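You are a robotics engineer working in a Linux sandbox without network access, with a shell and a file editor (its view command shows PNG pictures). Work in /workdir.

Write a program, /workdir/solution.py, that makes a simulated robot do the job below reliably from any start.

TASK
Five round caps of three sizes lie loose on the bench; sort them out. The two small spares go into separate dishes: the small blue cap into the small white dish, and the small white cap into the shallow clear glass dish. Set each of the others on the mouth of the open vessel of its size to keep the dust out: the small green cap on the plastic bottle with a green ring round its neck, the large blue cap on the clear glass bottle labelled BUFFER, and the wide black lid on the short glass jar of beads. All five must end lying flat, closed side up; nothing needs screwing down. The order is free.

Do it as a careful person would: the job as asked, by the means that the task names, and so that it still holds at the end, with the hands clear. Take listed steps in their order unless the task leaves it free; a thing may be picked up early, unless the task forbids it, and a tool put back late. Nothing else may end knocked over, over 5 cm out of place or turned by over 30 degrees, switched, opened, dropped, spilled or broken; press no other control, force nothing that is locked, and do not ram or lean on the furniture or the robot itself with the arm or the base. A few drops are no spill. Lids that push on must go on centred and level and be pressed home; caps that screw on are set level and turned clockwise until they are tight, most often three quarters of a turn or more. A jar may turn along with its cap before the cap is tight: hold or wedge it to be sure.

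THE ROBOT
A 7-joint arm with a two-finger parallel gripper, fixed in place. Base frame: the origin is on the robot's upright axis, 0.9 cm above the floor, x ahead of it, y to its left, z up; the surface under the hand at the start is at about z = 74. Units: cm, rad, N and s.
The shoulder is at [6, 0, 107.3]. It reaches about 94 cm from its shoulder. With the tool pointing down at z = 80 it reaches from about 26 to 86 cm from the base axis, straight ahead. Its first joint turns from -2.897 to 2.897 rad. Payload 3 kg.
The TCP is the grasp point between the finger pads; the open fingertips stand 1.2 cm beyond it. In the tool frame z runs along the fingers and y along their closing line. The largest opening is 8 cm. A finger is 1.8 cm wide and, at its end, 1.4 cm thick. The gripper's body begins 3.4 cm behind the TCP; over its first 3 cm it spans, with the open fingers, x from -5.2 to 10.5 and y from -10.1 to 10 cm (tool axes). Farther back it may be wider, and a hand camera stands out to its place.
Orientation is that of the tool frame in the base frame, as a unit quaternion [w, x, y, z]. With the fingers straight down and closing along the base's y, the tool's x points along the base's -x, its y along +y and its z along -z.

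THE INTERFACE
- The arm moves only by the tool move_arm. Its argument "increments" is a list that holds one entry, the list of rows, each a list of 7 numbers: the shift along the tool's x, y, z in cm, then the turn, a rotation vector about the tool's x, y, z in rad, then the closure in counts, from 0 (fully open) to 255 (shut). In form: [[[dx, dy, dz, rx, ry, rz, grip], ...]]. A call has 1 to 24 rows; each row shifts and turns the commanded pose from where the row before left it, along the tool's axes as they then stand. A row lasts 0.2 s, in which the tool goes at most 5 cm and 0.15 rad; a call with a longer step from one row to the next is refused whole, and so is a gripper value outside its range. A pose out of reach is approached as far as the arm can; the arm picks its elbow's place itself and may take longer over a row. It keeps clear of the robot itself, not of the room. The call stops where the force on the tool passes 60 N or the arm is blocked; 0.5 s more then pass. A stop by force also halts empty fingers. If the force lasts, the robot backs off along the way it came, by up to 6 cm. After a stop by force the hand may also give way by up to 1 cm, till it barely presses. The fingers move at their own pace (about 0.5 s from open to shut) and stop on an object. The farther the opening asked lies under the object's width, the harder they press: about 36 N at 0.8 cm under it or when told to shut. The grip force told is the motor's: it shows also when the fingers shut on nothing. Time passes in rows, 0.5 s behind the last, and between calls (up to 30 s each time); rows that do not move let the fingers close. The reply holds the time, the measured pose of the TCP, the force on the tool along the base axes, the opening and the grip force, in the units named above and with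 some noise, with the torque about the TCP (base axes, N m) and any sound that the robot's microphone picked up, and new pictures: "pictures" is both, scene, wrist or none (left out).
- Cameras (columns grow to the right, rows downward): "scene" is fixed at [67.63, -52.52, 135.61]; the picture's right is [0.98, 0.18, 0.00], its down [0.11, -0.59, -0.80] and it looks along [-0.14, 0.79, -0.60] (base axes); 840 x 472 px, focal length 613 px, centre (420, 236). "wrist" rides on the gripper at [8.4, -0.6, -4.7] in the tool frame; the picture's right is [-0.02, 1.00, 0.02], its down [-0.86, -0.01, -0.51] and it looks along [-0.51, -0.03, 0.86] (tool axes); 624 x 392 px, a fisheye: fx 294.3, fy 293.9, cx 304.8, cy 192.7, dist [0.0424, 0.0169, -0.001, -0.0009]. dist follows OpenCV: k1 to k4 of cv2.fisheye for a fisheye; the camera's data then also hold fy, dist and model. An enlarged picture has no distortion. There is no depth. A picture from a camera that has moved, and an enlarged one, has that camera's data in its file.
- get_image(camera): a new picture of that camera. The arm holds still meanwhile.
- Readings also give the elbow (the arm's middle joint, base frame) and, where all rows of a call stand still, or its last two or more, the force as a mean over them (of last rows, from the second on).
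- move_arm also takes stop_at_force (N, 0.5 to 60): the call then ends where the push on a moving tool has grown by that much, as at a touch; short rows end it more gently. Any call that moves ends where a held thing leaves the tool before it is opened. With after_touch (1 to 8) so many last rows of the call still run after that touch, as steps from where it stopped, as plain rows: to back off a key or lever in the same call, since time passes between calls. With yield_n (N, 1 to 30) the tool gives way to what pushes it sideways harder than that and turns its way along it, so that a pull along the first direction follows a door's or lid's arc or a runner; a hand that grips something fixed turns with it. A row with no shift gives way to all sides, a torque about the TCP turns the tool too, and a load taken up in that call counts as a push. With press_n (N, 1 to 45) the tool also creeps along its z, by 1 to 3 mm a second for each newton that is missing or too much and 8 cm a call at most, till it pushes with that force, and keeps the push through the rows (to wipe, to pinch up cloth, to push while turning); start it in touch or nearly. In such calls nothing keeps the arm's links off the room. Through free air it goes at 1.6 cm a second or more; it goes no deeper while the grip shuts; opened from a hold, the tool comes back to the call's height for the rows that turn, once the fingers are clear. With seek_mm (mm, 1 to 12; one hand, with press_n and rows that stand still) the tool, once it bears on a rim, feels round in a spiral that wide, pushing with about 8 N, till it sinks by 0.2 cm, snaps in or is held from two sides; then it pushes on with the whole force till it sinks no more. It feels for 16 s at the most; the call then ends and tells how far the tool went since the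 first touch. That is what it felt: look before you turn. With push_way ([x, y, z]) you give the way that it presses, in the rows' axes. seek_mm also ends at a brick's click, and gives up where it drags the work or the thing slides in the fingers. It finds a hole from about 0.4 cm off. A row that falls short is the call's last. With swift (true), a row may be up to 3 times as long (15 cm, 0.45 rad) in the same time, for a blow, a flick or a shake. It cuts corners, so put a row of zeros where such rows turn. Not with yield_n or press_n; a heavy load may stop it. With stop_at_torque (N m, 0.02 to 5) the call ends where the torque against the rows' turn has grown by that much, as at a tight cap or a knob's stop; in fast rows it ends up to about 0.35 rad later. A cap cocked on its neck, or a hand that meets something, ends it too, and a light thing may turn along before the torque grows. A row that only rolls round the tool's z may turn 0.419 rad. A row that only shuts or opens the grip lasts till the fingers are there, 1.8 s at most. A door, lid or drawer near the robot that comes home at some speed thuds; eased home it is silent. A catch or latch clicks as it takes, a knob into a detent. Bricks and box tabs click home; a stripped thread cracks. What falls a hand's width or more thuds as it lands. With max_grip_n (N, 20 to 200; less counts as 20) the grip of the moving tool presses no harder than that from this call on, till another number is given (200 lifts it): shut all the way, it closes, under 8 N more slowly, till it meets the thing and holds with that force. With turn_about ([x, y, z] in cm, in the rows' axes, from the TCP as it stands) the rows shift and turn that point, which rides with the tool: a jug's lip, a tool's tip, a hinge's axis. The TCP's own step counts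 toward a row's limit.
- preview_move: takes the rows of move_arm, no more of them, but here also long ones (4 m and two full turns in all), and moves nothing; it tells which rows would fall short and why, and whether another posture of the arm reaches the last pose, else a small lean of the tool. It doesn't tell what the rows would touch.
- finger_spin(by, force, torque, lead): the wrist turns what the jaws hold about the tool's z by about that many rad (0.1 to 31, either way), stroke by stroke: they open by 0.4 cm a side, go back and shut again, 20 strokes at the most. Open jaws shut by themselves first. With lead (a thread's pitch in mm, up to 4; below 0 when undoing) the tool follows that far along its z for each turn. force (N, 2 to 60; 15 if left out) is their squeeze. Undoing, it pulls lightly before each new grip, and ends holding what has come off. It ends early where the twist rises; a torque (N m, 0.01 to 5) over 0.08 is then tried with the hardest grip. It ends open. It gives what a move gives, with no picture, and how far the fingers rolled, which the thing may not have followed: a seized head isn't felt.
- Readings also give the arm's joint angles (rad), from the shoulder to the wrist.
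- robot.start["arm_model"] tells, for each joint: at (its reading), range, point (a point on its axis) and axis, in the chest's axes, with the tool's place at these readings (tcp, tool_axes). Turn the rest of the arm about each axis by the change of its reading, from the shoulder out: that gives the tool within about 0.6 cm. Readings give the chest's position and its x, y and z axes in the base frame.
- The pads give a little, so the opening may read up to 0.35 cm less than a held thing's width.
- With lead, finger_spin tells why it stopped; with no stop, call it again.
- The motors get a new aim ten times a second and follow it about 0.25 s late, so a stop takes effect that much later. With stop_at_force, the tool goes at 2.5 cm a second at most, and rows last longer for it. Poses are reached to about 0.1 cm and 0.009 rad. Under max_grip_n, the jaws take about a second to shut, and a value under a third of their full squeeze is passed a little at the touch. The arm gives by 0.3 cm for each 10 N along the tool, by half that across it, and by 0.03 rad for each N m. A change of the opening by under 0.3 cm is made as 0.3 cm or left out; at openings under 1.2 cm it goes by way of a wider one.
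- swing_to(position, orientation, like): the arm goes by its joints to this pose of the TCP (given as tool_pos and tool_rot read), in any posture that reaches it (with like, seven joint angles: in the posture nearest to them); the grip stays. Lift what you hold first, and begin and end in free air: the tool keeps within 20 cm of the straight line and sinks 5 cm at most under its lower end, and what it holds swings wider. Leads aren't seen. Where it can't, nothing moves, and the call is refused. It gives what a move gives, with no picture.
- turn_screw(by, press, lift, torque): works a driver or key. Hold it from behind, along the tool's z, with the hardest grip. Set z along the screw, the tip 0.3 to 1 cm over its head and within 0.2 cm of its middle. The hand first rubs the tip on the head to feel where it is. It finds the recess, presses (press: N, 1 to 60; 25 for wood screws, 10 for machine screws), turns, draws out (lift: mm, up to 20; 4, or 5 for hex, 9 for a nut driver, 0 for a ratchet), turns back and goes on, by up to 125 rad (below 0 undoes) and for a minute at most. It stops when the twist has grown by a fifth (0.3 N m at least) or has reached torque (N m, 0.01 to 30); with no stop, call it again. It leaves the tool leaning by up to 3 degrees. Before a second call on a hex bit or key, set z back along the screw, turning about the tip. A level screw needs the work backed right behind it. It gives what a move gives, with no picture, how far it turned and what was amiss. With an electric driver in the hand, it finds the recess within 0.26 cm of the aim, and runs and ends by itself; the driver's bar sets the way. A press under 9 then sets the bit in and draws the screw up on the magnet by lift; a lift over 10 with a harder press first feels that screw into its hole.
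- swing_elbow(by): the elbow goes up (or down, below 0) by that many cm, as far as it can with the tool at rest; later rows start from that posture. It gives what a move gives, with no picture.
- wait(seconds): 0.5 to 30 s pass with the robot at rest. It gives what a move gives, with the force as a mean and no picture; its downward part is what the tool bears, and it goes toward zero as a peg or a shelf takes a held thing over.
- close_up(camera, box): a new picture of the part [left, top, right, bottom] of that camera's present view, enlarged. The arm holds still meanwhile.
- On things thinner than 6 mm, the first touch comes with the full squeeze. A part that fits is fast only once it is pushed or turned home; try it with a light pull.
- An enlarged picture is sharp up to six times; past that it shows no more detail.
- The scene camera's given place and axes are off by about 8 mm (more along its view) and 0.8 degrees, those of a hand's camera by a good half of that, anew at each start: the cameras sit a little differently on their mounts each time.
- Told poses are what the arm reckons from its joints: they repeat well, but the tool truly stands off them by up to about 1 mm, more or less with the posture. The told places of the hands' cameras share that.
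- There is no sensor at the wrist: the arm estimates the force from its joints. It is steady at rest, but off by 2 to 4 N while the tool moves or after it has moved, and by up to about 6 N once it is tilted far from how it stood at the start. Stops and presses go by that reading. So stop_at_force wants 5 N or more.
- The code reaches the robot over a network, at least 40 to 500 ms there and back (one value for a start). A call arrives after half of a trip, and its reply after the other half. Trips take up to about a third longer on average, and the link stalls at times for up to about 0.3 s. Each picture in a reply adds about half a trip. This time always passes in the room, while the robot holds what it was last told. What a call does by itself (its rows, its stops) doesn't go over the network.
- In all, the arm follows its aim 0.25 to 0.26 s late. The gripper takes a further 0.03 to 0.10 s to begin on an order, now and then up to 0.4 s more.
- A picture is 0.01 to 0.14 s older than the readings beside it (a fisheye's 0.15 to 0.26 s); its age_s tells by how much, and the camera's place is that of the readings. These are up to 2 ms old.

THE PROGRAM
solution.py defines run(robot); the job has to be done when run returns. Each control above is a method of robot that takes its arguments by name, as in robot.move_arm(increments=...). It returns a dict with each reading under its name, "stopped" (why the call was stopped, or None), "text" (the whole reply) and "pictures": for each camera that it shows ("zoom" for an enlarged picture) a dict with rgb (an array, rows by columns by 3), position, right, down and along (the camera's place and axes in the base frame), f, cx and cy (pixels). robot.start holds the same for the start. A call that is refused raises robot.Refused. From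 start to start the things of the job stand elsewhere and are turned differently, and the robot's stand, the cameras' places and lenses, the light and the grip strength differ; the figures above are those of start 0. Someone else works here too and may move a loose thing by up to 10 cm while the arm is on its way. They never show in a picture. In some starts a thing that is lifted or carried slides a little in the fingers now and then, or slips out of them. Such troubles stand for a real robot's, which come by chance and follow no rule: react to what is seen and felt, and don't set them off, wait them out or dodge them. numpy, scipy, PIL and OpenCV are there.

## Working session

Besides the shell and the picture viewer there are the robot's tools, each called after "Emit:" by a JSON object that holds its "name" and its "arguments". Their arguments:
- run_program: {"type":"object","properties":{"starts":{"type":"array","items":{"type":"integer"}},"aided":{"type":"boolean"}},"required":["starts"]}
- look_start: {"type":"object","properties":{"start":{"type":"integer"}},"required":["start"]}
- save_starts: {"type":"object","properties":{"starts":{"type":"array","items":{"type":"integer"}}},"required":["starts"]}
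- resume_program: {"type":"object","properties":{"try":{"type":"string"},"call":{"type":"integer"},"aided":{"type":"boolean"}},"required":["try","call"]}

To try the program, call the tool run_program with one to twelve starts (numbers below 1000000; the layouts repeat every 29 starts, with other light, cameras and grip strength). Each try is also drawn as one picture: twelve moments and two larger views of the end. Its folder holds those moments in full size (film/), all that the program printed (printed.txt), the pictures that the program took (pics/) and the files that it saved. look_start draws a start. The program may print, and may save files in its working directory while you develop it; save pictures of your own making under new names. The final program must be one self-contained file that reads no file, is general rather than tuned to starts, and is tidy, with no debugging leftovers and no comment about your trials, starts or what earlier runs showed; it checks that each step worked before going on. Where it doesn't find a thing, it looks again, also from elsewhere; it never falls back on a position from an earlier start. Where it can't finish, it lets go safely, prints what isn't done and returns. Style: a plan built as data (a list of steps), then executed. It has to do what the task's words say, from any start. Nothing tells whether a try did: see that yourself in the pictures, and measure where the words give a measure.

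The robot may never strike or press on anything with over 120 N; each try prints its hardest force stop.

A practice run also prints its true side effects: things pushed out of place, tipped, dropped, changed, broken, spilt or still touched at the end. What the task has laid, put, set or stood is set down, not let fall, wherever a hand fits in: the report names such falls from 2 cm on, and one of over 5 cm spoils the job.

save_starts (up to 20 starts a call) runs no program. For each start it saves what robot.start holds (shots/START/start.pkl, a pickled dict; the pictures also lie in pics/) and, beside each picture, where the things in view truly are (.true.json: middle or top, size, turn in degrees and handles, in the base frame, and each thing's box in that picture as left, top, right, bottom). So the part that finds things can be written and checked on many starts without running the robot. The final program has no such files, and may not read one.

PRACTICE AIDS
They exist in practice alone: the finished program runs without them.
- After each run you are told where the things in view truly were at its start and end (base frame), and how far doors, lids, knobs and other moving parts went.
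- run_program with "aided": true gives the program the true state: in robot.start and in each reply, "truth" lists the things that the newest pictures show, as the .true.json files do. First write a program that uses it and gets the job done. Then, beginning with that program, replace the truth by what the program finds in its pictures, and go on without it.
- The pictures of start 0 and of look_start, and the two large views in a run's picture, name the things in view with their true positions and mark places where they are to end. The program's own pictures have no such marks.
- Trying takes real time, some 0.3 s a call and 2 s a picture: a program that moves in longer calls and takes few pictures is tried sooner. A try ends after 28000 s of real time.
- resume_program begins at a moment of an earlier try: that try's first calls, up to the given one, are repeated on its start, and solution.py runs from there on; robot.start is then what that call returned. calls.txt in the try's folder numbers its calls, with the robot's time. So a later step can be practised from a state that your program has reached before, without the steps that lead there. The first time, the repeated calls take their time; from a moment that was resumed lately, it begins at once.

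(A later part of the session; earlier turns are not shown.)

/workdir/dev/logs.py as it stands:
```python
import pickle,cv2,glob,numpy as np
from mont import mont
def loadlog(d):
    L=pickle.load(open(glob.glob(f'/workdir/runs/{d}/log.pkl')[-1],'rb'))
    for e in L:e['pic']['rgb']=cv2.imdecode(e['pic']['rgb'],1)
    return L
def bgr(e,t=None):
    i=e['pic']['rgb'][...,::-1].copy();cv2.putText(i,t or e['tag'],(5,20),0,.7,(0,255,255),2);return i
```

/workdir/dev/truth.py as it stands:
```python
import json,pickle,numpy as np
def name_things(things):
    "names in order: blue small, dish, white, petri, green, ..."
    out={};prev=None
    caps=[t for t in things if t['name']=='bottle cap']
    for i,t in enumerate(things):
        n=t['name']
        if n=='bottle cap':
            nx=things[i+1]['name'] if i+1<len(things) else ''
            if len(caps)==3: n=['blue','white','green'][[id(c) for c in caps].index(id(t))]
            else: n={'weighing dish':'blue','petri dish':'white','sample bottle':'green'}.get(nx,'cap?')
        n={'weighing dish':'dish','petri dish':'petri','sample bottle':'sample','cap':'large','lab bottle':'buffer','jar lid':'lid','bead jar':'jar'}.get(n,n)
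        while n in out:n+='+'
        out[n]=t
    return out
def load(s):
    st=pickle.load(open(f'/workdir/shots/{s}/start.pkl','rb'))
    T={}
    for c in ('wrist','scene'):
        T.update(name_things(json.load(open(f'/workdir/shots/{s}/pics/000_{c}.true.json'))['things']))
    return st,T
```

Emit:
{"name": "run_program", "arguments": {"starts": [1,2,7,8,12,14], "aided": true}}

```text
start 1: the program ran to its end; ended at 763 s after 570 calls; force stops 0; side effects: none; picture: runs/016_start1/film.png
truly, at the start (base frame, cm): bottle cap middle [62.8, 32.2, 74.0], turned -46.0 degrees; weighing dish middle [70.1, 13.3, 74.4], turned 175.0 degrees; bottle cap middle [37.2, 60.1, 74.0], turned -27.0 degrees; petri dish middle [49.9, 76.2, 73.9], turned 144.0 degrees; bottle cap middle [48.2, 51.3, 74.0], turned -40.0 degrees; sample bottle middle [27.6, 64.5, 80.6], turned -26.0 degrees; cap middle [46.8, 39.2, 74.5], turned -85.0 degrees; lab bottle middle [62.6, 69.7, 79.5], turned -171.0 degrees; jar lid middle [58.0, 40.5, 74.0], turned -56.0 degrees; bead jar middle [79.7, 22.1, 77.6], turned -166.0 degrees
truly, at the end (base frame, cm): bottle cap middle [70.0, 13.3, 74.4], turned 110.0 degrees; weighing dish middle [70.1, 13.3, 74.4], turned 175.0 degrees; bottle cap middle [49.8, 76.2, 74.4], turned -87.0 degrees; petri dish middle [49.9, 76.2, 73.9], turned 144.0 degrees; bottle cap middle [27.2, 65.1, 87.7], turned -40.0 degrees; sample bottle middle [27.2, 65.1, 80.6], turned -23.0 degrees; cap middle [62.7, 69.7, 85.6], turned -49.0 degrees; lab bottle middle [62.7, 69.7, 79.5], turned -171.0 degrees; jar lid middle [79.8, 22.1, 81.8], turned 64.0 degrees; bead jar middle [79.8, 22.1, 77.6], turned -167.0 degrees;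 conical flask middle [79.2, 36.2, 79.9], turned -35.0 degrees
truly, parts that move: top bench drawer slides from 0 (shut) to 439 (open) mm: 0 at the start, 0 to 0 on the way, 0 at the end; stirrer plate stir dial turns from 0 (shut) to 180 (open) degrees: 0 at the start, 0 to 0 on the way, 0 at the end; stirrer plate heat dial turns from 270 (shut) to 0 (open) degrees: 270 at the start, 270 to 270 on the way, 270 at the end; dial turns from 0 (shut) to 355 (open) degrees: 0 at the start, 0 to 0 on the way, 0 at the end; lab balance tare button slides from 0 (shut) to 2 (open) mm: -0 at the start, -0 to -0 on the way, -0 at the end; lab balance side door slides from 0 (shut) to 100 (open) mm: 0 at the start, 0 to 0 on the way, 0 at the end
Step 'put small white cap' failed: the arm fell short of its aim
Step 'take black lid' failed: the arm fell short of its aim
All five caps are sorted.

start 2: the program ran to its end; ended at 2086 s after 1534 calls; force stops 0; side effects: none; picture: runs/016_start2/film.png
truly, at the start (base frame, cm): bottle cap middle [58.3, -20.3, 85.0], turned -111.0 degrees; weighing dish middle [63.8, -15.0, 85.3], turned -23.0 degrees; bottle cap middle [61.6, 25.6, 85.0], turned -149.0 degrees; petri dish middle [83.4, 44.8, 84.8], turned 178.0 degrees; bottle cap middle [59.3, 19.0, 85.0], turned -117.0 degrees; sample bottle middle [70.4, 34.0, 92.4], turned 157.0 degrees; cap middle [60.4, 8.6, 85.5], turned -52.0 degrees; lab bottle middle [76.9, 10.5, 91.2], turned -109.0 degrees; jar lid middle [53.8, -8.0, 84.9], turned -100.0 degrees; bead jar middle [69.5, -4.5, 89.0], turned 151.0 degrees
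truly, at the end (base frame, cm): bottle cap middle [67.5, -18.7, 85.4], turned -55.0 degrees; weighing dish middle [67.5, -18.8, 85.3], turned -21.0 degrees; bottle cap middle [61.6, 25.6, 85.0], turned -149.0 degrees; petri dish middle [83.4, 44.8, 84.8], turned 178.0 degrees; bottle cap middle [70.5, 33.9, 100.5], turned 166.0 degrees; sample bottle middle [70.5, 33.9, 92.4], turned 157.0 degrees; cap middle [76.9, 10.5, 98.1], turned -37.0 degrees; lab bottle middle [76.9, 10.5, 91.2], turned -109.0 degrees; jar lid middle [69.5, -4.5, 93.7], turned 120.0 degrees; bead jar middle [69.5, -4.5, 89.0], turned 151.0 degrees; conical flask middle [77.6, -19.2, 92.2], turned -86.0 degrees; lab beaker middle [81.8, -4.4, 89.3], turned -53.0 degrees
truly, parts that move: stirrer plate stir dial turns from 0 (shut) to 180 (open) degrees: 0 at the start, 0 to 0 on the way, 0 at the end; stirrer plate heat dial turns from 270 (shut) to 0 (open) degrees: 270 at the start, 270 to 270 on the way, 270 at the end; lab balance tare button slides from 0 (shut) to 2 (open) mm: -0 at the start, -0 to -0 on the way, -0 at the end; top bench drawer slides from 0 (shut) to 496 (open) mm: 0 at the start, 0 to 0 on the way, 0 at the end
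Step 'put small blue cap' failed: the white dish is no longer where it was seen
Step 'take small white cap' failed: stopped in row 5: the held thing left the tool; the commanded pose is now the measured one
Step 'put black lid' failed: stopped in row 10: the held thing left the tool; the commanded pose is now the measured one
Step 'take small white cap' failed: there is no room or reach for the hand
Step 'put black lid' failed: stopped in row 5: the held thing left the tool; the commanded pose is now the measured one
Step 'take small white cap' failed: there is no room or reach for the hand
Not done: the small white cap is not on or in the glass dish

start 7: the program ran to its end; ended at 544 s after 334 calls; force stops 0; side effects: none; picture: runs/016_start7/film.png
truly, at the start (base frame, cm): bottle cap middle [66.5, -12.4, 76.3], turned -56.0 degrees; weighing dish middle [74.6, -13.7, 76.7], turned 38.0 degrees; bottle cap middle [65.5, 26.8, 76.3], turned -48.0 degrees; petri dish middle [75.7, 53.4, 76.2], turned 138.0 degrees; bottle cap middle [62.2, 15.7, 76.3], turned -36.0 degrees; sample bottle middle [73.7, 26.8, 83.1], turned -61.0 degrees; cap middle [61.2, 5.2, 76.8], turned -120.0 degrees; lab bottle middle [88.3, 19.5, 82.0], turned 114.0 degrees; jar lid middle [72.2, -2.9, 76.3], turned -130.0 degrees; bead jar middle [82.4, 5.3, 80.0], turned 27.0 degrees
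truly, at the end (base frame, cm): bottle cap middle [75.2, -13.8, 76.7], turned -128.0 degrees; weighing dish middle [74.7, -13.7, 76.7], turned 38.0 degrees; bottle cap middle [75.6, 53.5, 76.7], turned -12.0 degrees; petri dish middle [75.7, 53.5, 76.2], turned 138.0 degrees; bottle cap middle [73.7, 26.6, 90.4], turned -126.0 degrees; sample bottle middle [73.7, 26.6, 83.1], turned -61.0 degrees; cap middle [88.1, 19.5, 88.2], turned 167.0 degrees; lab bottle middle [88.1, 19.5, 82.0], turned 114.0 degrees; jar lid middle [82.4, 5.3, 84.3], turned -107.0 degrees; bead jar middle [82.4, 5.3, 80.0], turned 27.0 degrees; conical flask middle [83.5, -20.4, 82.0], turned -87.0 degrees
truly, parts that move: top bench drawer slides from 0 (shut) to 452 (open) mm: 0 at the start, 0 to 0 on the way, 0 at the end; stirrer plate stir dial turns from 0 (shut) to 180 (open) degrees: 0 at the start, 0 to 0 on the way, 0 at the end; stirrer plate heat dial turns from 270 (shut) to 0 (open) degrees: 270 at the start, 270 to 270 on the way, 270 at the end; lab balance tare button slides from 0 (shut) to 2 (open) mm: -0 at the start, -0 to -0 on the way, -0 at the end
All five caps are sorted.

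start 8: the program ran to its end; ended at 693 s after 447 calls; force stops 0; side effects: none; picture: runs/016_start8/film.png
truly, at the start (base frame, cm): bottle cap middle [59.2, 24.5, 85.7], turned -67.0 degrees; weighing dish middle [74.2, 18.1, 86.1], turned -32.0 degrees; bottle cap middle [33.8, 56.7, 85.7], turned -43.0 degrees; petri dish middle [18.7, 63.6, 85.6], turned 126.0 degrees; bottle cap middle [33.0, 45.8, 85.7], turned -86.0 degrees; sample bottle middle [43.6, 58.7, 93.2], turned -82.0 degrees; cap middle [46.2, 39.3, 86.2], turned -97.0 degrees; lab bottle middle [54.6, 46.3, 92.0], turned -168.0 degrees; jar lid middle [52.6, 31.6, 85.6], turned -5.0 degrees; bead jar middle [61.2, 33.1, 89.7], turned 18.0 degrees
truly, at the end (base frame, cm): bottle cap middle [74.2, 18.1, 86.1], turned 23.0 degrees; weighing dish middle [74.2, 18.1, 86.1], turned -32.0 degrees; bottle cap middle [18.2, 63.6, 86.1], turned -1.0 degrees; petri dish middle [18.4, 63.3, 85.6], turned 128.0 degrees; bottle cap middle [43.7, 58.6, 101.4], turned -86.0 degrees; sample bottle middle [43.7, 58.6, 93.2], turned -82.0 degrees; cap middle [54.6, 46.3, 98.9], turned -90.0 degrees; lab bottle middle [54.6, 46.3, 92.0], turned -168.0 degrees; jar lid middle [61.2, 33.2, 94.6], turned 97.0 degrees; bead jar middle [61.2, 33.2, 89.7], turned 18.0 degrees; lab beaker middle [64.6, 45.3, 90.2], turned -36.0 degrees
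truly, parts that move: top bench drawer slides from 0 (shut) to 503 (open) mm: 0 at the start, 0 to 0 on the way, 0 at the end; stirrer plate heat dial turns from 270 (shut) to 0 (open) degrees: 270 at the start, 270 to 270 on the way, 270 at the end; stirrer plate stir dial turns from 0 (shut) to 180 (open) degrees: 0 at the start, 0 to 0 on the way, 0 at the end; second bench drawer slides from 0 (shut) to 503 (open) mm: 0 at the start, 0 to 0 on the way, 0 at the end; left glassware cupboard door turns from 0 (shut) to 108 (open) degrees: 0 at the start, 0 to 0 on the way, 0 at the end
All five caps are sorted.

start 12: the program ran to its end; ended at 1017 s after 843 calls; force stops 0; side effects: none; picture: runs/016_start12/film.png
truly, at the start (base frame, cm): bottle cap middle [43.6, 28.0, 83.2], turned 8.0 degrees; weighing dish middle [68.9, 12.3, 83.6], turned -133.0 degrees; bottle cap middle [14.8, 49.0, 83.2], turned -21.0 degrees; petri dish middle [10.4, 81.6, 83.1], turned -21.0 degrees; bottle cap middle [25.0, 43.5, 83.2], turned -66.0 degrees; sample bottle middle [3.0, 63.2, 90.6], turned -102.0 degrees; cap middle [23.8, 34.9, 83.8], turned -31.0 degrees; lab bottle middle [13.5, 57.5, 89.5], turned -38.0 degrees; jar lid middle [34.4, 36.7, 83.2], turned -34.0 degrees; bead jar middle [26.3, 51.7, 87.2], turned 22.0 degrees; lab beaker middle [39.1, 56.3, 87.5], turned 89.0 degrees
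truly, at the end (base frame, cm): bottle cap middle [68.9, 12.4, 83.7], turned -10.0 degrees; weighing dish middle [68.9, 12.3, 83.6], turned -133.0 degrees; bottle cap middle [47.1, 24.2, 83.2], turned 74.0 degrees; petri dish middle [10.4, 81.6, 83.1], turned -21.0 degrees; bottle cap middle [3.4, 63.2, 99.0], turned 161.0 degrees; sample bottle middle [3.0, 63.2, 90.6], turned -103.0 degrees; cap middle [13.6, 57.5, 96.3], turned -74.0 degrees; lab bottle middle [13.6, 57.5, 89.5], turned -38.0 degrees; jar lid middle [26.3, 51.7, 92.0], turned -22.0 degrees; bead jar middle [26.3, 51.7, 87.2], turned 22.0 degrees; conical flask middle [80.1, 27.3, 90.3], turned -59.0 degrees; conical flask middle [58.5, 41.8, 90.3], turned 22.0 degrees; conical flask middle [73.1, 36.8, 90.3], turned -24.0 degrees; stirring rod middle [82.7, 13.9, 82.8], turned -36.0 degrees
truly, parts that move: top bench drawer slides from 0 (shut) to 493 (open) mm: 0 at the start, 0 to 0 on the way, 0 at the end; stirrer plate heat dial turns from 270 (shut) to 0 (open) degrees: 270 at the start, 270 to 270 on the way, 270 at the end; lab balance tare button slides from 0 (shut) to 2 (open) mm: -0 at the start, -0 to -0 on the way, -0 at the end; stirrer plate stir dial turns from 0 (shut) to 180 (open) degrees: 0 at the start, 0 to 0 on the way, 0 at the end; burette stopcock turns from 0 (shut) to 90 (open) degrees: 0 at the start, 0 to 0 on the way, 0 at the end; left glassware cupboard door turns from 0 (shut) to 108 (open) degrees: 0 at the start, 0 to 0 on the way, 0 at the end; dial turns from 0 (shut) to 355 (open) degrees: 0 at the start, 0 to 0 on the way, 0 at the end; second bench drawer slides from 0 (shut) to 493 (open) mm: 0 at the start, 0 to 0 on the way, 0 at the end
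Step 'put small white cap' failed: no attitude of the hand reaches there
Step 'take small white cap' failed: there is no room or reach for the hand
Step 'take small white cap' failed: there is no room or reach for the hand
Step 'take small white cap' failed: there is no room or reach for the hand
Step 'take small white cap' failed: there is no room or reach for the hand
Not done: the small white cap is not on or in the glass dish

start 14: the program ran to its end; ended at 912 s after 793 calls; force stops 0; side effects: none; picture: runs/016_start14/film.png
truly, at the start (base frame, cm): bottle cap middle [61.2, 31.1, 84.5], turned -56.0 degrees; weighing dish middle [75.4, 40.5, 84.9], turned 65.0 degrees; bottle cap middle [19.8, 38.7, 84.5], turned 55.0 degrees; petri dish middle [0.0, 69.2, 84.4], turned -148.0 degrees; bottle cap middle [27.3, 42.2, 84.5], turned -55.0 degrees; sample bottle middle [21.5, 72.4, 91.9], turned -95.0 degrees; cap middle [37.4, 31.7, 85.0], turned -37.0 degrees; lab bottle middle [36.3, 47.0, 90.7], turned -37.0 degrees; jar lid middle [49.5, 38.9, 84.5], turned -17.0 degrees; bead jar middle [63.4, 38.7, 88.5], turned 151.0 degrees
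truly, at the end (base frame, cm): bottle cap middle [75.5, 40.4, 84.9], turned 161.0 degrees; weighing dish middle [75.4, 40.5, 84.9], turned 65.0 degrees; bottle cap middle [-1.9, 71.0, 85.5], turned -117.0 degrees; petri dish middle [0.0, 69.2, 84.4], turned -148.0 degrees; bottle cap middle [21.4, 72.5, 99.9], turned -30.0 degrees; sample bottle middle [21.4, 72.5, 91.9], turned -94.0 degrees; cap middle [36.4, 47.0, 97.5], turned 175.0 degrees; lab bottle middle [36.4, 47.0, 90.7], turned -37.0 degrees; jar lid middle [63.4, 38.7, 93.2], turned 43.0 degrees; bead jar middle [63.4, 38.7, 88.5], turned 151.0 degrees
truly, parts that move: stirrer plate heat dial turns from 270 (shut) to 0 (open) degrees: 270 at the start, 270 to 270 on the way, 270 at the end; stirrer plate stir dial turns from 0 (shut) to 180 (open) degrees: 0 at the start, 0 to 0 on the way, 0 at the end; lab balance side door slides from 0 (shut) to 112 (open) mm: 0 at the start, 0 to 0 on the way, 0 at the end; lab balance tare button slides from 0 (shut) to 2 (open) mm: -0 at the start, -0 to -0 on the way, -0 at the end
Step 'put small white cap' failed: stopped in row 12: the held thing left the tool; the commanded pose is now the measured one
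Step 'take small white cap' failed: there is no room or reach for the hand
Step 'take small white cap' failed: there is no room or reach for the hand
Step 'take small white cap' failed: there is no room or reach for the hand
Step 'take small white cap' failed: there is no room or reach for the hand
Not done: the small white cap is not on or in the glass dish
```

```bash
cd /workdir && cat > dev/v.sh <<'E'
#!/bin/bash
# compact view of a run's log
grep -v "^      " /workdir/runs/$1/out.txt | sed -e 's/the force on the tool changed by as much as was asked; the commanded pose now lies on the ro/force/; s/; the commanded pose is now the measured one//' | cut -c1-${2:-170}
E
chmod +x dev/v.sh; dev/v.sh 016_start2 | grep -v "check_grip\|let_go\|go_over" | head -90
```

```text
   survey mount [ 0.3   0.35 -0.21] [0.35 0.27 0.51] bench 84.21 scale 1.109 missing []
take blue dish | t=94 call 87 pic 24
   choose_grip tilt 12 mark 1.49 direct True
   pinpoint blue [ 58.3  -20.19  85.1 ] s=1.106 lean=0.0 err [-0.    0.11] z 0.10 tilt 0 sup [1.] pic 25 hollow 0.44
   TRUTH MOVED dish [63.8, -15.0, 85.3] [67.5, -18.8, 85.3] 0
   pinpoint blue [ 58.3  -20.19  85.04] s=1.109 lean=0.0 err [0.   0.11] z 0.04 tilt 0 sup [0.99 0.92] pic 26 hollow 0.38
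put blue dish | t=147 call 106 pic 28
Step 'put small blue cap' failed: the white dish is no longer where it was seen
take white petri | t=155 call 113 pic 30
   TRUTH MOVED green [59.3, 19.0, 85.0] [54.2, 16.7, 85.0] 0
   STOP stopped in row 5: the held thing left the tool [59.09, 20.38, 113.11] [1.1, -0.5, 2.3] 1.22
Step 'take small white cap' failed: stopped in row 5: the held thing left the tool
take lid jar | t=214 call 172 pic 44
   survey mount [ 0.3   0.35 -0.21] [0.35 0.27 0.51] bench 84.21 scale 1.109 missing []
   choose_grip tilt 20 mark 1.58 direct True
   pinpoint lid [53.83 -7.89 84.93] s=1.109 lean=0.0 err [0.03 0.11] z 0.03 tilt 0 sup [1.] pic 66 hollow 0.71
   pinpoint lid [53.83 -7.89 84.93] s=1.109 lean=0.0 err [0.03 0.11] z 0.03 tilt 0 sup [1.   0.67] pic 67 hollow 0.67
put lid jar | t=344 call 276 pic 69
   STOP stopped in row 10: the held thing left the tool [53.86, -7.97, 107.04] [-1.8, -2.2, -0.7] 2.18
Step 'put black lid' failed: stopped in row 10: the held thing left the tool
take large buffer | t=348 call 277 pic 69
   survey mount [ 0.3   0.35 -0.21] [0.35 0.27 0.51] bench 84.21 scale 1.109 missing []
   choose_grip tilt 20 mark 1.56 direct True
   pinpoint large [60.38  8.61 85.55] s=1.108 lean=0.0 err [-0.02  0.01] z 0.05 tilt 0 sup [1.] pic 91 hollow 0.51
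   pinpoint large [60.38  8.61 85.58] s=1.107 lean=0.0 err [-0.02  0.01] z 0.08 tilt 0 sup [1.   0.83] pic 92 hollow 0.45
put large buffer | t=487 call 383 pic 94
   pinpoint buffer [76.82 10.52 98.39] s=1.110 lean=0.0 err [-0.08  0.02] z 0.03 tilt 0 sup [0.96] pic 95
   pinpoint buffer [76.82 10.52 98.35] s=1.113 lean=0.0 err [-0.08  0.02] z -0.02 tilt 0 sup [0.96 0.96] pic 96
   best_fit [ 0.08 -0.03 -0.26] lean 1.3 sup 0.96 hollow 1.75
   STOP stopped in row 16: the force on the tool changed by as much as was asked; the commanded pose now lies on the r [76.68, 10.48, 99.44] [1.6, -0.3, 2.1] 4.83
   feel True 1.38
   clings False sup 0.15 truth {'centre': [60.4, 8.6, 85.5], 'tilt': 0}
confirm large buffer | t=518 call 407 pic 99
   best_fit [0.02 0.03 0.15] lean 0.6 sup 1.00 hollow 0.32
take green sample | t=519 call 409 pic 100
   choose_grip tilt 20 mark 1.64 direct True
   pinpoint green [54.19 16.8  85.11] s=1.104 lean=0.0 err [-0.01  0.1 ] z 0.11 tilt 0 sup [0.99] pic 101 hollow 0.53
   pinpoint green [54.19 16.8  85.13] s=1.104 lean=0.0 err [-0.01  0.1 ] z 0.13 tilt 0 sup [1.   0.99] pic 102 hollow 0.51
put green sample | t=559 call 429 pic 104
   pinpoint sample [70.41 33.93 98.98] s=1.109 lean=0.0 err [ 0.01 -0.07] z 0.08 tilt 0 sup [1.] pic 105
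   pinpoint sample [70.41 33.93 98.98] s=1.109 lean=0.0 err [ 0.01 -0.07] z 0.07 tilt 0 sup [1. 1.] pic 106
   STOP stopped in row 13: the force on the tool changed by as much as was asked; the commanded pose now lies on the r [70.44, 33.91, 101.57] [0.5, -0.8, 2.0] 3.65
   feel True 0.90
   clings False sup 0.48 truth {'centre': [54.2, 16.7, 85.0], 'tilt': 0}
confirm green sample | t=598 call 454 pic 109
   best_fit [ 0.07 -0.01  0.07] lean 0.7 sup 0.99 hollow 0.23
confirm large buffer | t=599 call 456 pic 110
   best_fit [-0.02  0.05  0.16] lean 0.4 sup 0.96 hollow 0.28
withdraw  | t=604 call 459 pic 111
   survey mount [ 0.3   0.35 -0.21] [0.35 0.27 0.51] bench 84.21 scale 1.109 missing []
take blue dish | t=694 call 545 pic 132
   choose_grip tilt 20 mark 1.04 direct True
   pinpoint blue [78.51 29.56 85.21] s=1.109 lean=0.0 err [-1.69  0.86] z -1.99 tilt 126 sup [1.] pic 133 hollow 8.01
   choose_grip tilt 30 mark 1.44 direct False
   pinpoint blue [78.49 29.55 85.21] s=1.110 lean=0.0 err [-1.71  0.85] z -1.99 tilt 126 sup [0.99] pic 135 hollow 8.23
   pinpoint blue [78.49 29.55 85.16] s=1.111 lean=0.0 err [-1.71  0.85] z -2.04 tilt 126 sup [1.   0.99] pic 136 hollow 9.98
   TRUTH MOVED lid [53.8, -8.0, 84.9] [62.7, -3.5, 84.9] 180
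lay_aside  | t=739 call 571 pic 138
   STOP stopped in row 18: the force on the tool changed by as much as was asked; the commanded pose now lies on the r [55.03, 11.34, 86.14] [1.4, -1.3, 2.0] 3.65
   feel True 1.88
   clings False sup 0.20 truth {'centre': [55.0, 11.6, 85.0], 'tilt': 180}
   choose_grip tilt 53 mark 1.54 direct False
   pinpoint blue [54.92 11.68 85.04] s=1.112 lean=0.0 err [-0.08  0.08] z 0.04 tilt 180 sup [0.92] pic 142 hollow 9.21
   pinpoint blue [54.93 11.62 85.08] s=1.107 lean=0.0 err [-0.07  0.02] z 0.08 tilt 180 sup [0.61 1.  ] pic 143 hollow 8.96
tip_over  | t=808 call 606 pic 145
   STOP stopped in row 19: the force on the tool changed by as much as was asked; the commanded pose now lies on the r [54.54, 11.82, 86.57] [0.8, -0.4, -1.3] 3.62
   feel True 2.03
   clings False sup 0.03 truth {'centre': [54.0, 12.4, 86.0], 'tilt': 90}
   choose_grip tilt 53 mark 1.53 direct False
   pinpoint blue [54.01 12.64 86.06] s=1.109 lean=90.0 err [0.01 0.04] z 0.06 tilt 90 sup [1.] pic 147 hollow 0.38
   pinpoint blue [53.99 12.65 86.21] s=1.104 lean=90.0 err [-0.01  0.05] z 0.21 tilt 90 sup [0.99 0.83] pic 148 hollow 0.45
   best_fit [ 0.09  0.09 -0.14] lean 89.9 sup 0.33 hollow 0.64
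tip_over  | t=852 call 631 pic 150
   STOP stopped in row 3: force [53.62, 12.77, 85.75] [1.6, -0.4, 0.6] 3.65
   feel True 3.48
   clings False sup 0.26 truth {'centre': [53.2, 13.0, 85.0], 'tilt': 0}
   choose_grip tilt 20 mark 1.64 direct True
   pinpoint blue [53.18 13.08 85.04] s=1.105 lean=0.0 err [-0.02  0.08] z 0.04 tilt 0 sup [0.99] pic 152 hollow 0.53
   pinpoint blue [53.18 13.08 85.07] s=1.104 lean=0.0 err [-0.02  0.08] z 0.07 tilt 0 sup [1.   0.94] pic 153 hollow 0.47
put blue dish | t=906 call 658 pic 155
   pinpoint dish [ 67.47 -18.71  86.39] s=1.111 lean=0.0 err [-0.03  0.09] z -0.10 tilt 0 sup [0.99] pic 156
   pinpoint dish [ 67.47 -18.71  86.51] s=1.106 lean=0.0 err [-0.03  0.09] z 0.02 tilt 0 sup [0.99 0.81] pic 157
   clings False sup 0.10 truth {'centre': [67.5, -18.7, 85.4], 'tilt': 0}
confirm blue dish | t=941 call 682 pic 160
   best_fit [0.03 0.02 0.05] lean 0.3 sup 1.00 hollow 0.43
take white petri | t=943 call 684 pic 161
Step 'take small white cap' failed: there is no room or reach for the hand
take lid jar | t=944 call 685 pic 161
   survey mount [ 0.3   0.35 -0.21] [0.35 0.27 0.51] bench 84.21 scale 1.109 missing []
   choose_grip tilt 50 mark 1.45 direct True
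```

```bash
cd /workdir && dev/v.sh 016_start14 | sed -n '/^take white/,/^take lid/p' | head -24; echo; dev/v.sh 016_start12 | sed -n '/^take white/,/^take lid/p' | head -24; echo;  dev/v.sh 016_start1 | sed -n '/^take white/,/^take large/p' | head -30
```

```text
take white petri | t=168 call 133 pic 34
   choose_grip tilt 20 mark 1.51 direct True
   go_over roll 0.16 tilt 20 mark 1.51
   pinpoint white [19.82 38.71 84.54] s=1.105 lean=0.0 err [0.02 0.01] z 0.04 tilt 0 sup [0.96] pic 35 hollow 0.53
   pinpoint white [19.81 38.71 84.51] s=1.107 lean=0.0 err [0.01 0.01] z 0.01 tilt 0 sup [0.96 0.89] pic 36 hollow 0.37
   best_fit [ 0.02  0.05 -0.02] lean 1.4 sup 0.71 hollow 1.81
   check_grip white [19.87 38.79 86.49] s=1.107 lean=1.4 err [-0.03  0.09] z -0.01 tilt 0 local [-0.2   0.01  0.89] level 21.1 w 3.6 sup 0.53 pic 37
put white petri | t=197 call 152 pic 38
   STOP stopped in row 12: the held thing left the tool [14.12, 46.02, 106.53] [0.7, -1.8, -1.8] 0.0
Step 'put small white cap' failed: stopped in row 12: the held thing left the tool
take lid jar | t=203 call 155 pic 38
take white petri | t=560 call 473 pic 113
Step 'take small white cap' failed: there is no room or reach for the hand
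confirm green sample | t=566 call 474 pic 113
   best_fit [-0.04  0.03  0.19] lean 2.6 sup 0.78 hollow 0.38
confirm large buffer | t=581 call 479 pic 114
   best_fit [ 0.13  0.07 -0.02] lean 0.6 sup 0.99 hollow 0.39
confirm lid jar | t=585 call 482 pic 115
   best_fit [ 0.   -0.04  0.02] lean 0.5 sup 0.94 hollow 0.79
confirm blue dish | t=588 call 485 pic 116
   best_fit [ 0.13 -0.15 -0.08] lean 1.1 sup 0.71 hollow 0.64
withdraw  | t=591 call 488 pic 117
   survey mount [ 0.4   0.61 -0.03] [-0.07  0.3   0.29] bench 83.69 scale 1.100 missing []
take white petri | t=666 call 574 pic 138

take white petri | t=169 call 132 pic 34
   choose_grip tilt 20 mark 0.77 direct True
   go_over roll -2.51 tilt 20 mark 0.77
   pinpoint white [14.8  49.06 83.22] s=1.107 lean=0.0 err [0.   0.06] z 0.02 tilt 0 sup [0.99] pic 35 hollow 0.33
   pinpoint white [14.81 49.06 83.21] s=1.108 lean=0.0 err [0.01 0.06] z 0.01 tilt 0 sup [0.99 0.86] pic 36 hollow 0.52
   best_fit [ 0.21  0.   -0.18] lean 8.6 sup 0.57 hollow 0.51
   check_grip white [15.1  49.04 85.06] s=1.108 lean=8.6 err [ 0.2  -0.06] z -0.24 tilt 0 local [-0.01  0.19  1.07] level 12.3 w 3.6 sup 0.50 pic 37
put white petri | t=208 call 153 pic 38
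Step 'put small white cap' failed: no attitude of the hand reaches there
take lid jar | t=210 call 154 pic 38
take white petri | t=643 call 523 pic 122
Step 'take small white cap' failed: there is no room or reach for the hand
confirm green sample | t=650 call 524 pic 122
   best_fit [0.46 0.03 0.13] lean 2.3 sup 0.58 hollow 0.25
confirm large buffer | t=665 call 529 pic 123
   best_fit [0.01 0.04 0.05] lean 0.2 sup 0.99 hollow 0.26
confirm lid jar | t=668 call 532 pic 124
   best_fit [ 0.01  0.03 -0.03] lean 0.7 sup 0.97 hollow 0.69
confirm blue dish | t=671 call 535 pic 125
   best_fit [0.01 0.06 0.  ] lean 1.2 sup 0.85 hollow 0.65
withdraw  | t=676 call 538 pic 126
   survey mount [ 0.69  0.51 -0.85] [-0.49  0.13  0.31] bench 82.39 scale 1.102 missing []
take white petri | t=755 call 624 pic 147
Step 'take small white cap' failed: there is no room or reach for the hand

take white petri | t=171 call 133 pic 34
   choose_grip tilt 35 mark 1.49 direct True
   go_over roll 2.28 tilt 35 mark 1.49
   pinpoint white [37.15 60.1  74.01] s=0.986 lean=0.0 err [-0.05  0.  ] z 0.01 tilt 0 sup [1.] pic 35 hollow 0.22
   pinpoint white [37.16 60.1  74.04] s=0.985 lean=0.0 err [-0.04  0.  ] z 0.04 tilt 0 sup [1.  0.9] pic 36 hollow 0.27
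   best_fit [ 0.08 -0.01 -0.07] lean 1.2 sup 0.82 hollow 0.64
   check_grip white [37.19 60.09 75.92] s=0.985 lean=1.2 err [-0.01 -0.01] z -0.08 tilt 0 local [-0.46  0.01  1.1 ] level 33.8 w 3.21 sup 0.82 pic 37
put white petri | t=205 call 153 pic 38
   go_over roll -2.91 tilt 34 mark 1.36
   pinpoint petri [49.86 76.16 74.4 ] s=0.961 lean=0.0 err [-0.04 -0.04] z -0.15 tilt 0 sup [1.] pic 39
   pinpoint petri [49.86 76.16 74.44] s=0.959 lean=0.0 err [-0.04 -0.04] z -0.11 tilt 0 sup [1.   0.68] pic 40
   best_fit [0.01 0.01 0.13] lean 2.6 sup 0.68 hollow 1.05
   check_grip white [49.87 76.15 76.82] s=0.985 lean=2.6 err [-0.03 -0.05] z 0.02 tilt 1 local [-0.4   0.02  1.03] level 33.9 w 3.21 sup 0.64 pic 41
Step 'put small white cap' failed: the arm fell short of its aim
take lid jar | t=244 call 173 pic 42
Step 'take black lid' failed: the arm fell short of its aim
take large buffer | t=248 call 175 pic 42
take white petri | t=582 call 460 pic 109
   choose_grip tilt 35 mark 1.64 direct True
   go_over roll 1.74 tilt 35 mark 1.64
   pinpoint white [58.78 27.42 73.97] s=0.986 lean=0.0 err [-0.02  0.02] z -0.03 tilt 0 sup [0.99] pic 110 hollow 0.30
   pinpoint white [58.79 27.42 73.95] s=0.985 lean=0.0 err [-0.01  0.02] z -0.05 tilt 0 sup [1.   0.94] pic 111 hollow 0.30
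   check_grip white [58.79 27.37 75.92] s=0.985 lean=0.0 err [-0.01 -0.03] z -0.08 tilt 0 local [-0.41  0.01  1.07] level 34.8 w 3.21 sup 0.98 pic 112
put white petri | t=616 call 479 pic 113
   go_over roll -2.91 tilt 35 mark 1.37
   pinpoint petri [49.85 76.17 74.39] s=0.962 lean=0.0 err [-0.05 -0.03] z -0.06 tilt 0 sup [1.] pic 114
   pinpoint petri [49.85 76.16 74.56] s=0.956 lean=0.0 err [-0.05 -0.04] z 0.11 tilt 0 sup [1.   0.79] pic 115
   best_fit [-0.02 -0.06  0.04] lean 1.7 sup 0.78 hollow 0.61
   check_grip white [49.86 76.08 76.89] s=0.985 lean=1.7 err [-0.04 -0.02] z -0.01 tilt 0 local [-0.4   0.05  1.  ] level 33.7 w 3.21 sup 0.67 pic 116
   STOP stopped in row 15: the force on the tool changed by as much as was asked; the commanded pose now lies on the r [49.69, 76.0, 75.4] [1.8, -1.9, 1.0] 3.21
```

```bash
cd /workdir && dev/v.sh 016_start12 190| sed -n '/^take green/,/^confirm large/p' | grep -v best_fit| head -44; echo; dev/v.sh 016_start1 190| sed -n '/^take green/,/^confirm large/p' | grep -v best_fit| head -30; grep -c feel runs/016*/out.txt
```

```text
take green sample | t=445 call 344 pic 82
   choose_grip tilt 40 mark 1.46 direct True
   go_over roll 1.87 tilt 40 mark 1.46
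   pinpoint green [25.01 43.47 83.31] s=1.095 lean=0.0 err [ 0.01 -0.03] z 0.11 tilt 0 sup [0.97] pic 83 hollow 0.40
   pinpoint green [25.   43.47 83.26] s=1.097 lean=0.0 err [-0.   -0.03] z 0.06 tilt 0 sup [0.99 0.82] pic 84 hollow 0.73
   check_grip green [24.97 43.47 85.23] s=1.097 lean=0.0 err [-0.03  0.07] z -0.07 tilt 0 local [-0.3  -0.01  1.01] level 39.9 w 3.6 sup 0.82 pic 85
put green sample | t=473 call 363 pic 86
   go_over roll -1.42 tilt 40 mark 1.64
   pinpoint sample [ 2.94 63.21 97.04] s=1.103 lean=0.0 err [-0.06  0.01] z -0.08 tilt 0 sup [0.99] pic 87
   pinpoint sample [ 2.95 63.21 96.96] s=1.108 lean=0.0 err [-0.05  0.01] z -0.15 tilt 0 sup [1.   0.75] pic 88
   check_grip green [  2.65  63.25 100.83] s=1.097 lean=23.7 err [-0.25 -0.05] z -0.17 tilt 0 local [-0.61 -0.01  0.91] level 16.2 w 3.6 sup 0.82 pic 89
   STOP stopped in row 4: force [3.26, 63.26, 101.13] [-0.3, 0.6, -1.7] 3.6
   feel True -0.29
   check_grip green [  2.73  63.26 100.87] s=1.097 lean=3.3 err [-0.47 -0.04] z -0.13 tilt 17 local [-0.83  0.01  0.97] level 12.9 w 3.6 sup 0.84 pic 90
   STOP stopped in row 9: force [3.56, 63.23, 100.34] [-1.1, 0.4, -1.0] 3.6
   feel True 0.29
   check_grip green [  3.03  63.21 100.95] s=1.097 lean=0.9 err [-0.57  0.01] z -0.15 tilt 20 local [-0.85  0.    0.98] level 12.9 w 3.6 sup 0.84 pic 91
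   STOP stopped in row 7: force [3.56, 63.31, 100.43] [-0.9, 0.7, -0.7] 3.6
   feel True 0.24
   check_grip green [  2.99  63.32 100.94] s=1.097 lean=0.7 err [-0.51  0.02] z -0.16 tilt 20 local [-0.82  0.    1.01] level 12.9 w 3.6 sup 0.86 pic 92
   STOP stopped in row 10: the force on the tool changed by as much as was asked; the commanded pose now lies on the r [3.45, 63.24, 100.19] [-0.1, 0.4, 0.3] 3.6
   feel True 0.46
   check_grip green [  2.84  63.23 100.95] s=1.097 lean=0.6 err [-0.56  0.03] z -0.15 tilt 20 local [-0.84  0.02  1.02] level 12.9 w 3.6 sup 0.93 pic 93
   STOP stopped in row 10: the force on the tool changed by as much as was asked; the commanded pose now lies on the r [3.45, 63.22, 100.17] [-0.3, 1.0, -0.1] 3.6
   feel True 0.47
   check_grip green [  2.93  63.2  101.  ] s=1.097 lean=0.5 err [-0.57 -0.  ] z -0.20 tilt 21 local [-0.84 -0.02  1.02] level 12.9 w 3.6 sup 0.93 pic 94
   STOP stopped in row 8: force [3.49, 63.17, 100.31] [-0.5, 0.6, -0.1] 3.6
   feel True 0.31
   check_grip green [  2.92  63.15 101.01] s=1.097 lean=0.5 err [-0.48 -0.05] z -0.19 tilt 21 local [-0.82  0.    1.04] level 13.0 w 3.6 sup 0.83 pic 95
   STOP stopped in row 10: the force on the tool changed by as much as was asked; the commanded pose now lies on the r [3.46, 63.17, 100.09] [-1.0, 1.3, -0.2] 3.6
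   feel True 0.57
   clings False sup 0.05 truth {'centre': [3.4, 63.2, 99.0], 'tilt': 23}
   let_go at [  3.41  63.09 101.35]
confirm green sample | t=548 call 426 pic 97
confirm large buffer | t=549 call 428 pic 98

take green sample | t=434 call 323 pic 76
   choose_grip tilt 20 mark 1.64 direct True
   go_over roll -2.18 tilt 20 mark 1.64
   pinpoint green [48.12 51.31 74.02] s=0.979 lean=0.0 err [-0.08  0.01] z 0.02 tilt 0 sup [1.] pic 77 hollow 0.44
   pinpoint green [48.12 51.31 73.96] s=0.983 lean=0.0 err [-0.08  0.01] z -0.04 tilt 0 sup [1. 1.] pic 78 hollow 0.59
   check_grip green [48.2  51.22 76.01] s=0.983 lean=0.0 err [0.   0.02] z 0.01 tilt 0 local [-0.06  0.01  0.99] level 19.8 w 3.23 sup 1.00 pic 79
put green sample | t=461 call 342 pic 80
   go_over roll -1.80 tilt 20 mark 1.64
   pinpoint sample [27.21 64.93 86.33] s=0.982 lean=0.0 err [-0.09 -0.07] z -0.06 tilt 0 sup [1.] pic 81
   pinpoint sample [27.21 64.93 86.28] s=0.985 lean=0.0 err [-0.09 -0.07] z -0.11 tilt 0 sup [0.99 1.  ] pic 82
   check_grip green [27.22 64.92 90.05] s=0.983 lean=0.5 err [ 0.02 -0.08] z -0.05 tilt 1 local [-0.06  0.01  0.98] level 19.8 w 3.23 sup 1.00 pic 83
   STOP stopped in row 12: the force on the tool changed by as much as was asked; the commanded pose now lies on the r [26.91, 64.99, 88.68] [2.1, -0.3, 0.8] 3.23
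   feel True 0.75
   clings False sup 0.45 truth {'centre': [27.2, 65.1, 87.7], 'tilt': 0}
   let_go at [26.94 64.98 89.95]
confirm green sample | t=490 call 366 pic 85
confirm large buffer | t=491 call 368 pic 86
runs/016_start1/out.txt:5
runs/016_start12/out.txt:10
runs/016_start14/out.txt:3
runs/016_start2/out.txt:9
runs/016_start7/out.txt:4
runs/016_start8/out.txt:21
```

```bash
cd /workdir && dev/v.sh 016_start8 190| grep -E "^put|feel|pinpoint (petri|jar|buffer|sample)" | tr '\n' ' ' | sed 's/put/\nput/g; s/  */ /g'; echo; cd dev; python3 - <<'E'
exec(open('load.py').read())
L=loadlog('016_start1');last=None
for i,e in enumerate(L):
    c=e['T']['sample']['centre']
    if c!=last:print(i,e['tag'],c,e['tool'][0]);last=c
from truth import load
st,T=load(0);print(st['arm_model'])
E
grep -h check_grip ../runs/016*/out.txt | awk '{print}' | sed -E 's/.*check_grip (\w+).*lean=([0-9.]+) err (\[[^]]*\]) z (\S+) tilt (\S+) local (\[[^]]*\]) level (\S+) w (\S+) sup (\S+).*/\1 lean \2 true \5 err \3 \4 lev \7 sup \9/' | grep -v "lean 0.[0-9] true [01] "
```

```text
put blue dish | t=168 call 107 pic 28 
put white petri | t=255 call 154 pic 38 pinpoint petri [18.69 63.61 86.18] s=1.101 lean=0.0 err [-0.01 0.01] z -0.06 tilt 0 sup [0.99] pic 39 pinpoint petri [18.69 63.61 86.2 ] s=1.100 lean=0.0 err [-0.01 0.01] z -0.05 tilt 0 sup [1. 0.68] pic 40 feel True 0.18 feel True 0.30 feel True 0.45 feel True -0.01 feel True 0.32 feel True 0.33 feel True -0.09 feel True -0.09 feel True 0.32 feel True -0.02 feel True 0.08 feel True 0.30 feel True 0.07 feel True 0.34 feel True 0.28 feel True -0.04 feel True 0.20 feel True 0.30 
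put lid jar | t=478 call 315 pic 65 pinpoint jar [61.18 33.08 92.98] s=1.130 lean=0.0 err [-0.02 -0.02] z -0.08 tilt 0 sup [1.] pic 66 pinpoint jar [61.18 33.08 92.98] s=1.130 lean=0.0 err [-0.02 -0.02] z -0.08 tilt 0 sup [1. 0.] pic 67 feel True 0.95 
put large buffer | t=565 call 362 pic 75 pinpoint buffer [54.64 46.24 99.21] s=1.128 lean=0.0 err [ 0.04 -0.06] z -0.05 tilt 0 sup [0.97] pic 76 pinpoint buffer [54.64 46.24 99.24] s=1.126 lean=0.0 err [ 0.04 -0.06] z -0.02 tilt 0 sup [0.97 0.79] pic 77 feel True 1.61 
put green sample | t=633 call 407 pic 85 pinpoint sample [43.59 58.68 99.8 ] s=1.126 lean=0.0 err [-0.01 -0.02] z 0.02 tilt 0 sup [0.97] pic 86 pinpoint sample [43.59 58.68 99.73] s=1.130 lean=0.0 err [-0.01 -0.02] z -0.04 tilt 0 sup [0.99 1. ] pic 87 feel True 0.90 
0 start [27.6, 64.5, 80.6] [ 32.72  45.4  105.56]
41 check_grip  [27.6, 64.6, 80.6] [49.69 75.97 77.9 ]
42 survey  [27.3, 65.0, 80.6] [ 51.8    4.08 100.28]
84 clings  [27.2, 65.1, 80.6] [26.94 64.98 89.95]
{'at': [0.59586, -0.24976, 0.02217, 2.43247, 0.00681, 0.95853, 0.61401], 'range': [[-2.86234, 2.86234], [-1.72788, 1.72788], [-2.86234, 2.86234], [0.10472, 3.03687], [-2.86234, 2.86234], [-0.57596, 3.12414], [-3.64774, 2.07694]], 'point': [[6.0, 0.0, 0.0], [6.0, 0.0, 0.0], [-0.47, -4.38, 30.62], [6.05, 0.25, 32.66], [35.59, 21.12, 17.36], [35.59, 21.12, 17.36], [42.79, 26.19, 6.66]], 'axis': [[0.0, 0.0, 1.0], [-0.5612, 0.8277, 0.0], [-0.2046, -0.1388, 0.969], [-0.5788, 0.8154, -0.0055], [0.6693, 0.4713, -0.5744], [-0.5757, 0.8177, 0.0001], [0.0003, 0.0003, -1.0]], 'slides': [False, False, False, False, False, False, False], 'tcp': [42.79, 26.19, -3.34], 'tool_axes': [[-1.0, 0.0006, -0.0003], [0.0006, 1.0, 0.0003], [0.0003, 0.0003, -1.0]]}
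white lean 1.2 true 0 err [-0.01 -0.01] -0.08 lev 33.8 sup 0.82
white lean 2.6 true 1 err [-0.03 -0.05] 0.02 lev 33.9 sup 0.64
white lean 2.5 true 1 err [0.01 0.07] -0.01 lev 33.9 sup 0.92
white lean 1.7 true 0 err [-0.04 -0.02] -0.01 lev 33.7 sup 0.67
white lean 8.6 true 0 err [ 0.2  -0.06] -0.24 lev 12.3 sup 0.50
white lean 9.5 true 8 err [ 0.08 -0.13] -0.23 lev 21.9 sup 0.32
green lean 23.7 true 0 err [-0.25 -0.05] -0.17 lev 16.2 sup 0.82
green lean 3.3 true 17 err [-0.47 -0.04] -0.13 lev 12.9 sup 0.84
green lean 0.9 true 20 err [-0.57  0.01] -0.15 lev 12.9 sup 0.84
green lean 0.7 true 20 err [-0.51  0.02] -0.16 lev 12.9 sup 0.86
green lean 0.6 true 20 err [-0.56  0.03] -0.15 lev 12.9 sup 0.93
green lean 0.5 true 21 err [-0.57 -0.  ] -0.20 lev 12.9 sup 0.93
green lean 0.5 true 21 err [-0.48 -0.05] -0.19 lev 13.0 sup 0.83
white lean 1.4 true 0 err [-0.03  0.09] -0.01 lev 21.1 sup 0.53
large lean 1.2 true 1 err [-0.03  0.02] 0.01 lev 19.3 sup 0.96
large lean 1.3 true 0 err [16.48  2.02] 15.33 lev 21.0 sup 0.96
blue lean 0.0 true 180 err [0.01 0.  ] 0.17 lev 29.7 sup 0.98
blue lean 0.2 true 180 err [-0.02 -0.07] 0.11 lev 29.7 sup 1.00
blue lean 0.0 true 180 err [-0.09  0.02] 0.14 lev 52.9 sup 1.00
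blue lean 90.0 true 90 err [-0.1  -0.07] 0.18 lev -37.0 sup 0.29
lid lean 0.1 true 180 err [-0.06  0.01] 0.04 lev 50.2 sup 1.00
lid lean 0.2 true 178 err [-0.04 -0.1 ] -0.02 lev 50.2 sup 1.00
lid lean 0.1 true 180 err [0.03 0.05] 0.10 lev 53.1 sup 1.00
lid lean 90.0 true 90 err [-0.08  0.04] 0.02 lev -37.0 sup 0.33
large lean 0.1 true 2 err [-0.01 -0.05] 0.03 lev 19.9 sup 0.90
white lean 33.7 true 0 err [ 0.08 -0.09] -0.12 lev 53.3 sup 0.79
white lean 0.5 true 34 err [ 0.13 -0.1 ] -0.11 lev 53.3 sup 0.86
white lean 8.2 true 34 err [ 0.2  -0.15] -0.04 lev 46.0 sup 0.82
white lean 17.1 true 26 err [ 0.08 -0.04] -0.09 lev 62.6 sup 0.82
white lean 19.1 true 43 err [ 0.23 -0.19] 0.03 lev 44.9 sup 0.89
white lean 7.1 true 25 err [ 0.22 -0.17] -0.06 lev 45.1 sup 0.81
white lean 21.7 true 25 err [ 0.07 -0.14] 0.05 lev 65.2 sup 0.84
white lean 7.9 true 45 err [ 0.09 -0.08] -0.05 lev 65.2 sup 0.84
white lean 20.3 true 45 err [ 0.21 -0.16] 0.00 lev 46.3 sup 0.86
white lean 18.0 true 26 err [ 0.05 -0.1 ] -0.09 lev 63.3 sup 0.82
white lean 6.8 true 43 err [ 0.09 -0.09] -0.06 lev 63.3 sup 0.86
white lean 19.5 true 43 err [ 0.18 -0.16] 0.03 lev 45.4 sup 0.93
white lean 18.6 true 25 err [ 0.05 -0.09] -0.10 lev 62.6 sup 0.88
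white lean 18.1 true 42 err [ 0.18 -0.14] -0.03 lev 46.5 sup 0.89
white lean 6.3 true 26 err [ 0.11 -0.12] -0.12 lev 49.1 sup 0.81
white lean 6.0 true 28 err [ 0.19 -0.1 ] 0.02 lev 43.0 sup 0.88
white lean 7.2 true 22 err [ 0.33 -0.16] 0.28 lev 35.9 sup 0.80
white lean 1.3 true 15 err [ 0.39 -0.16] 0.32 lev 35.9 sup 0.85
```

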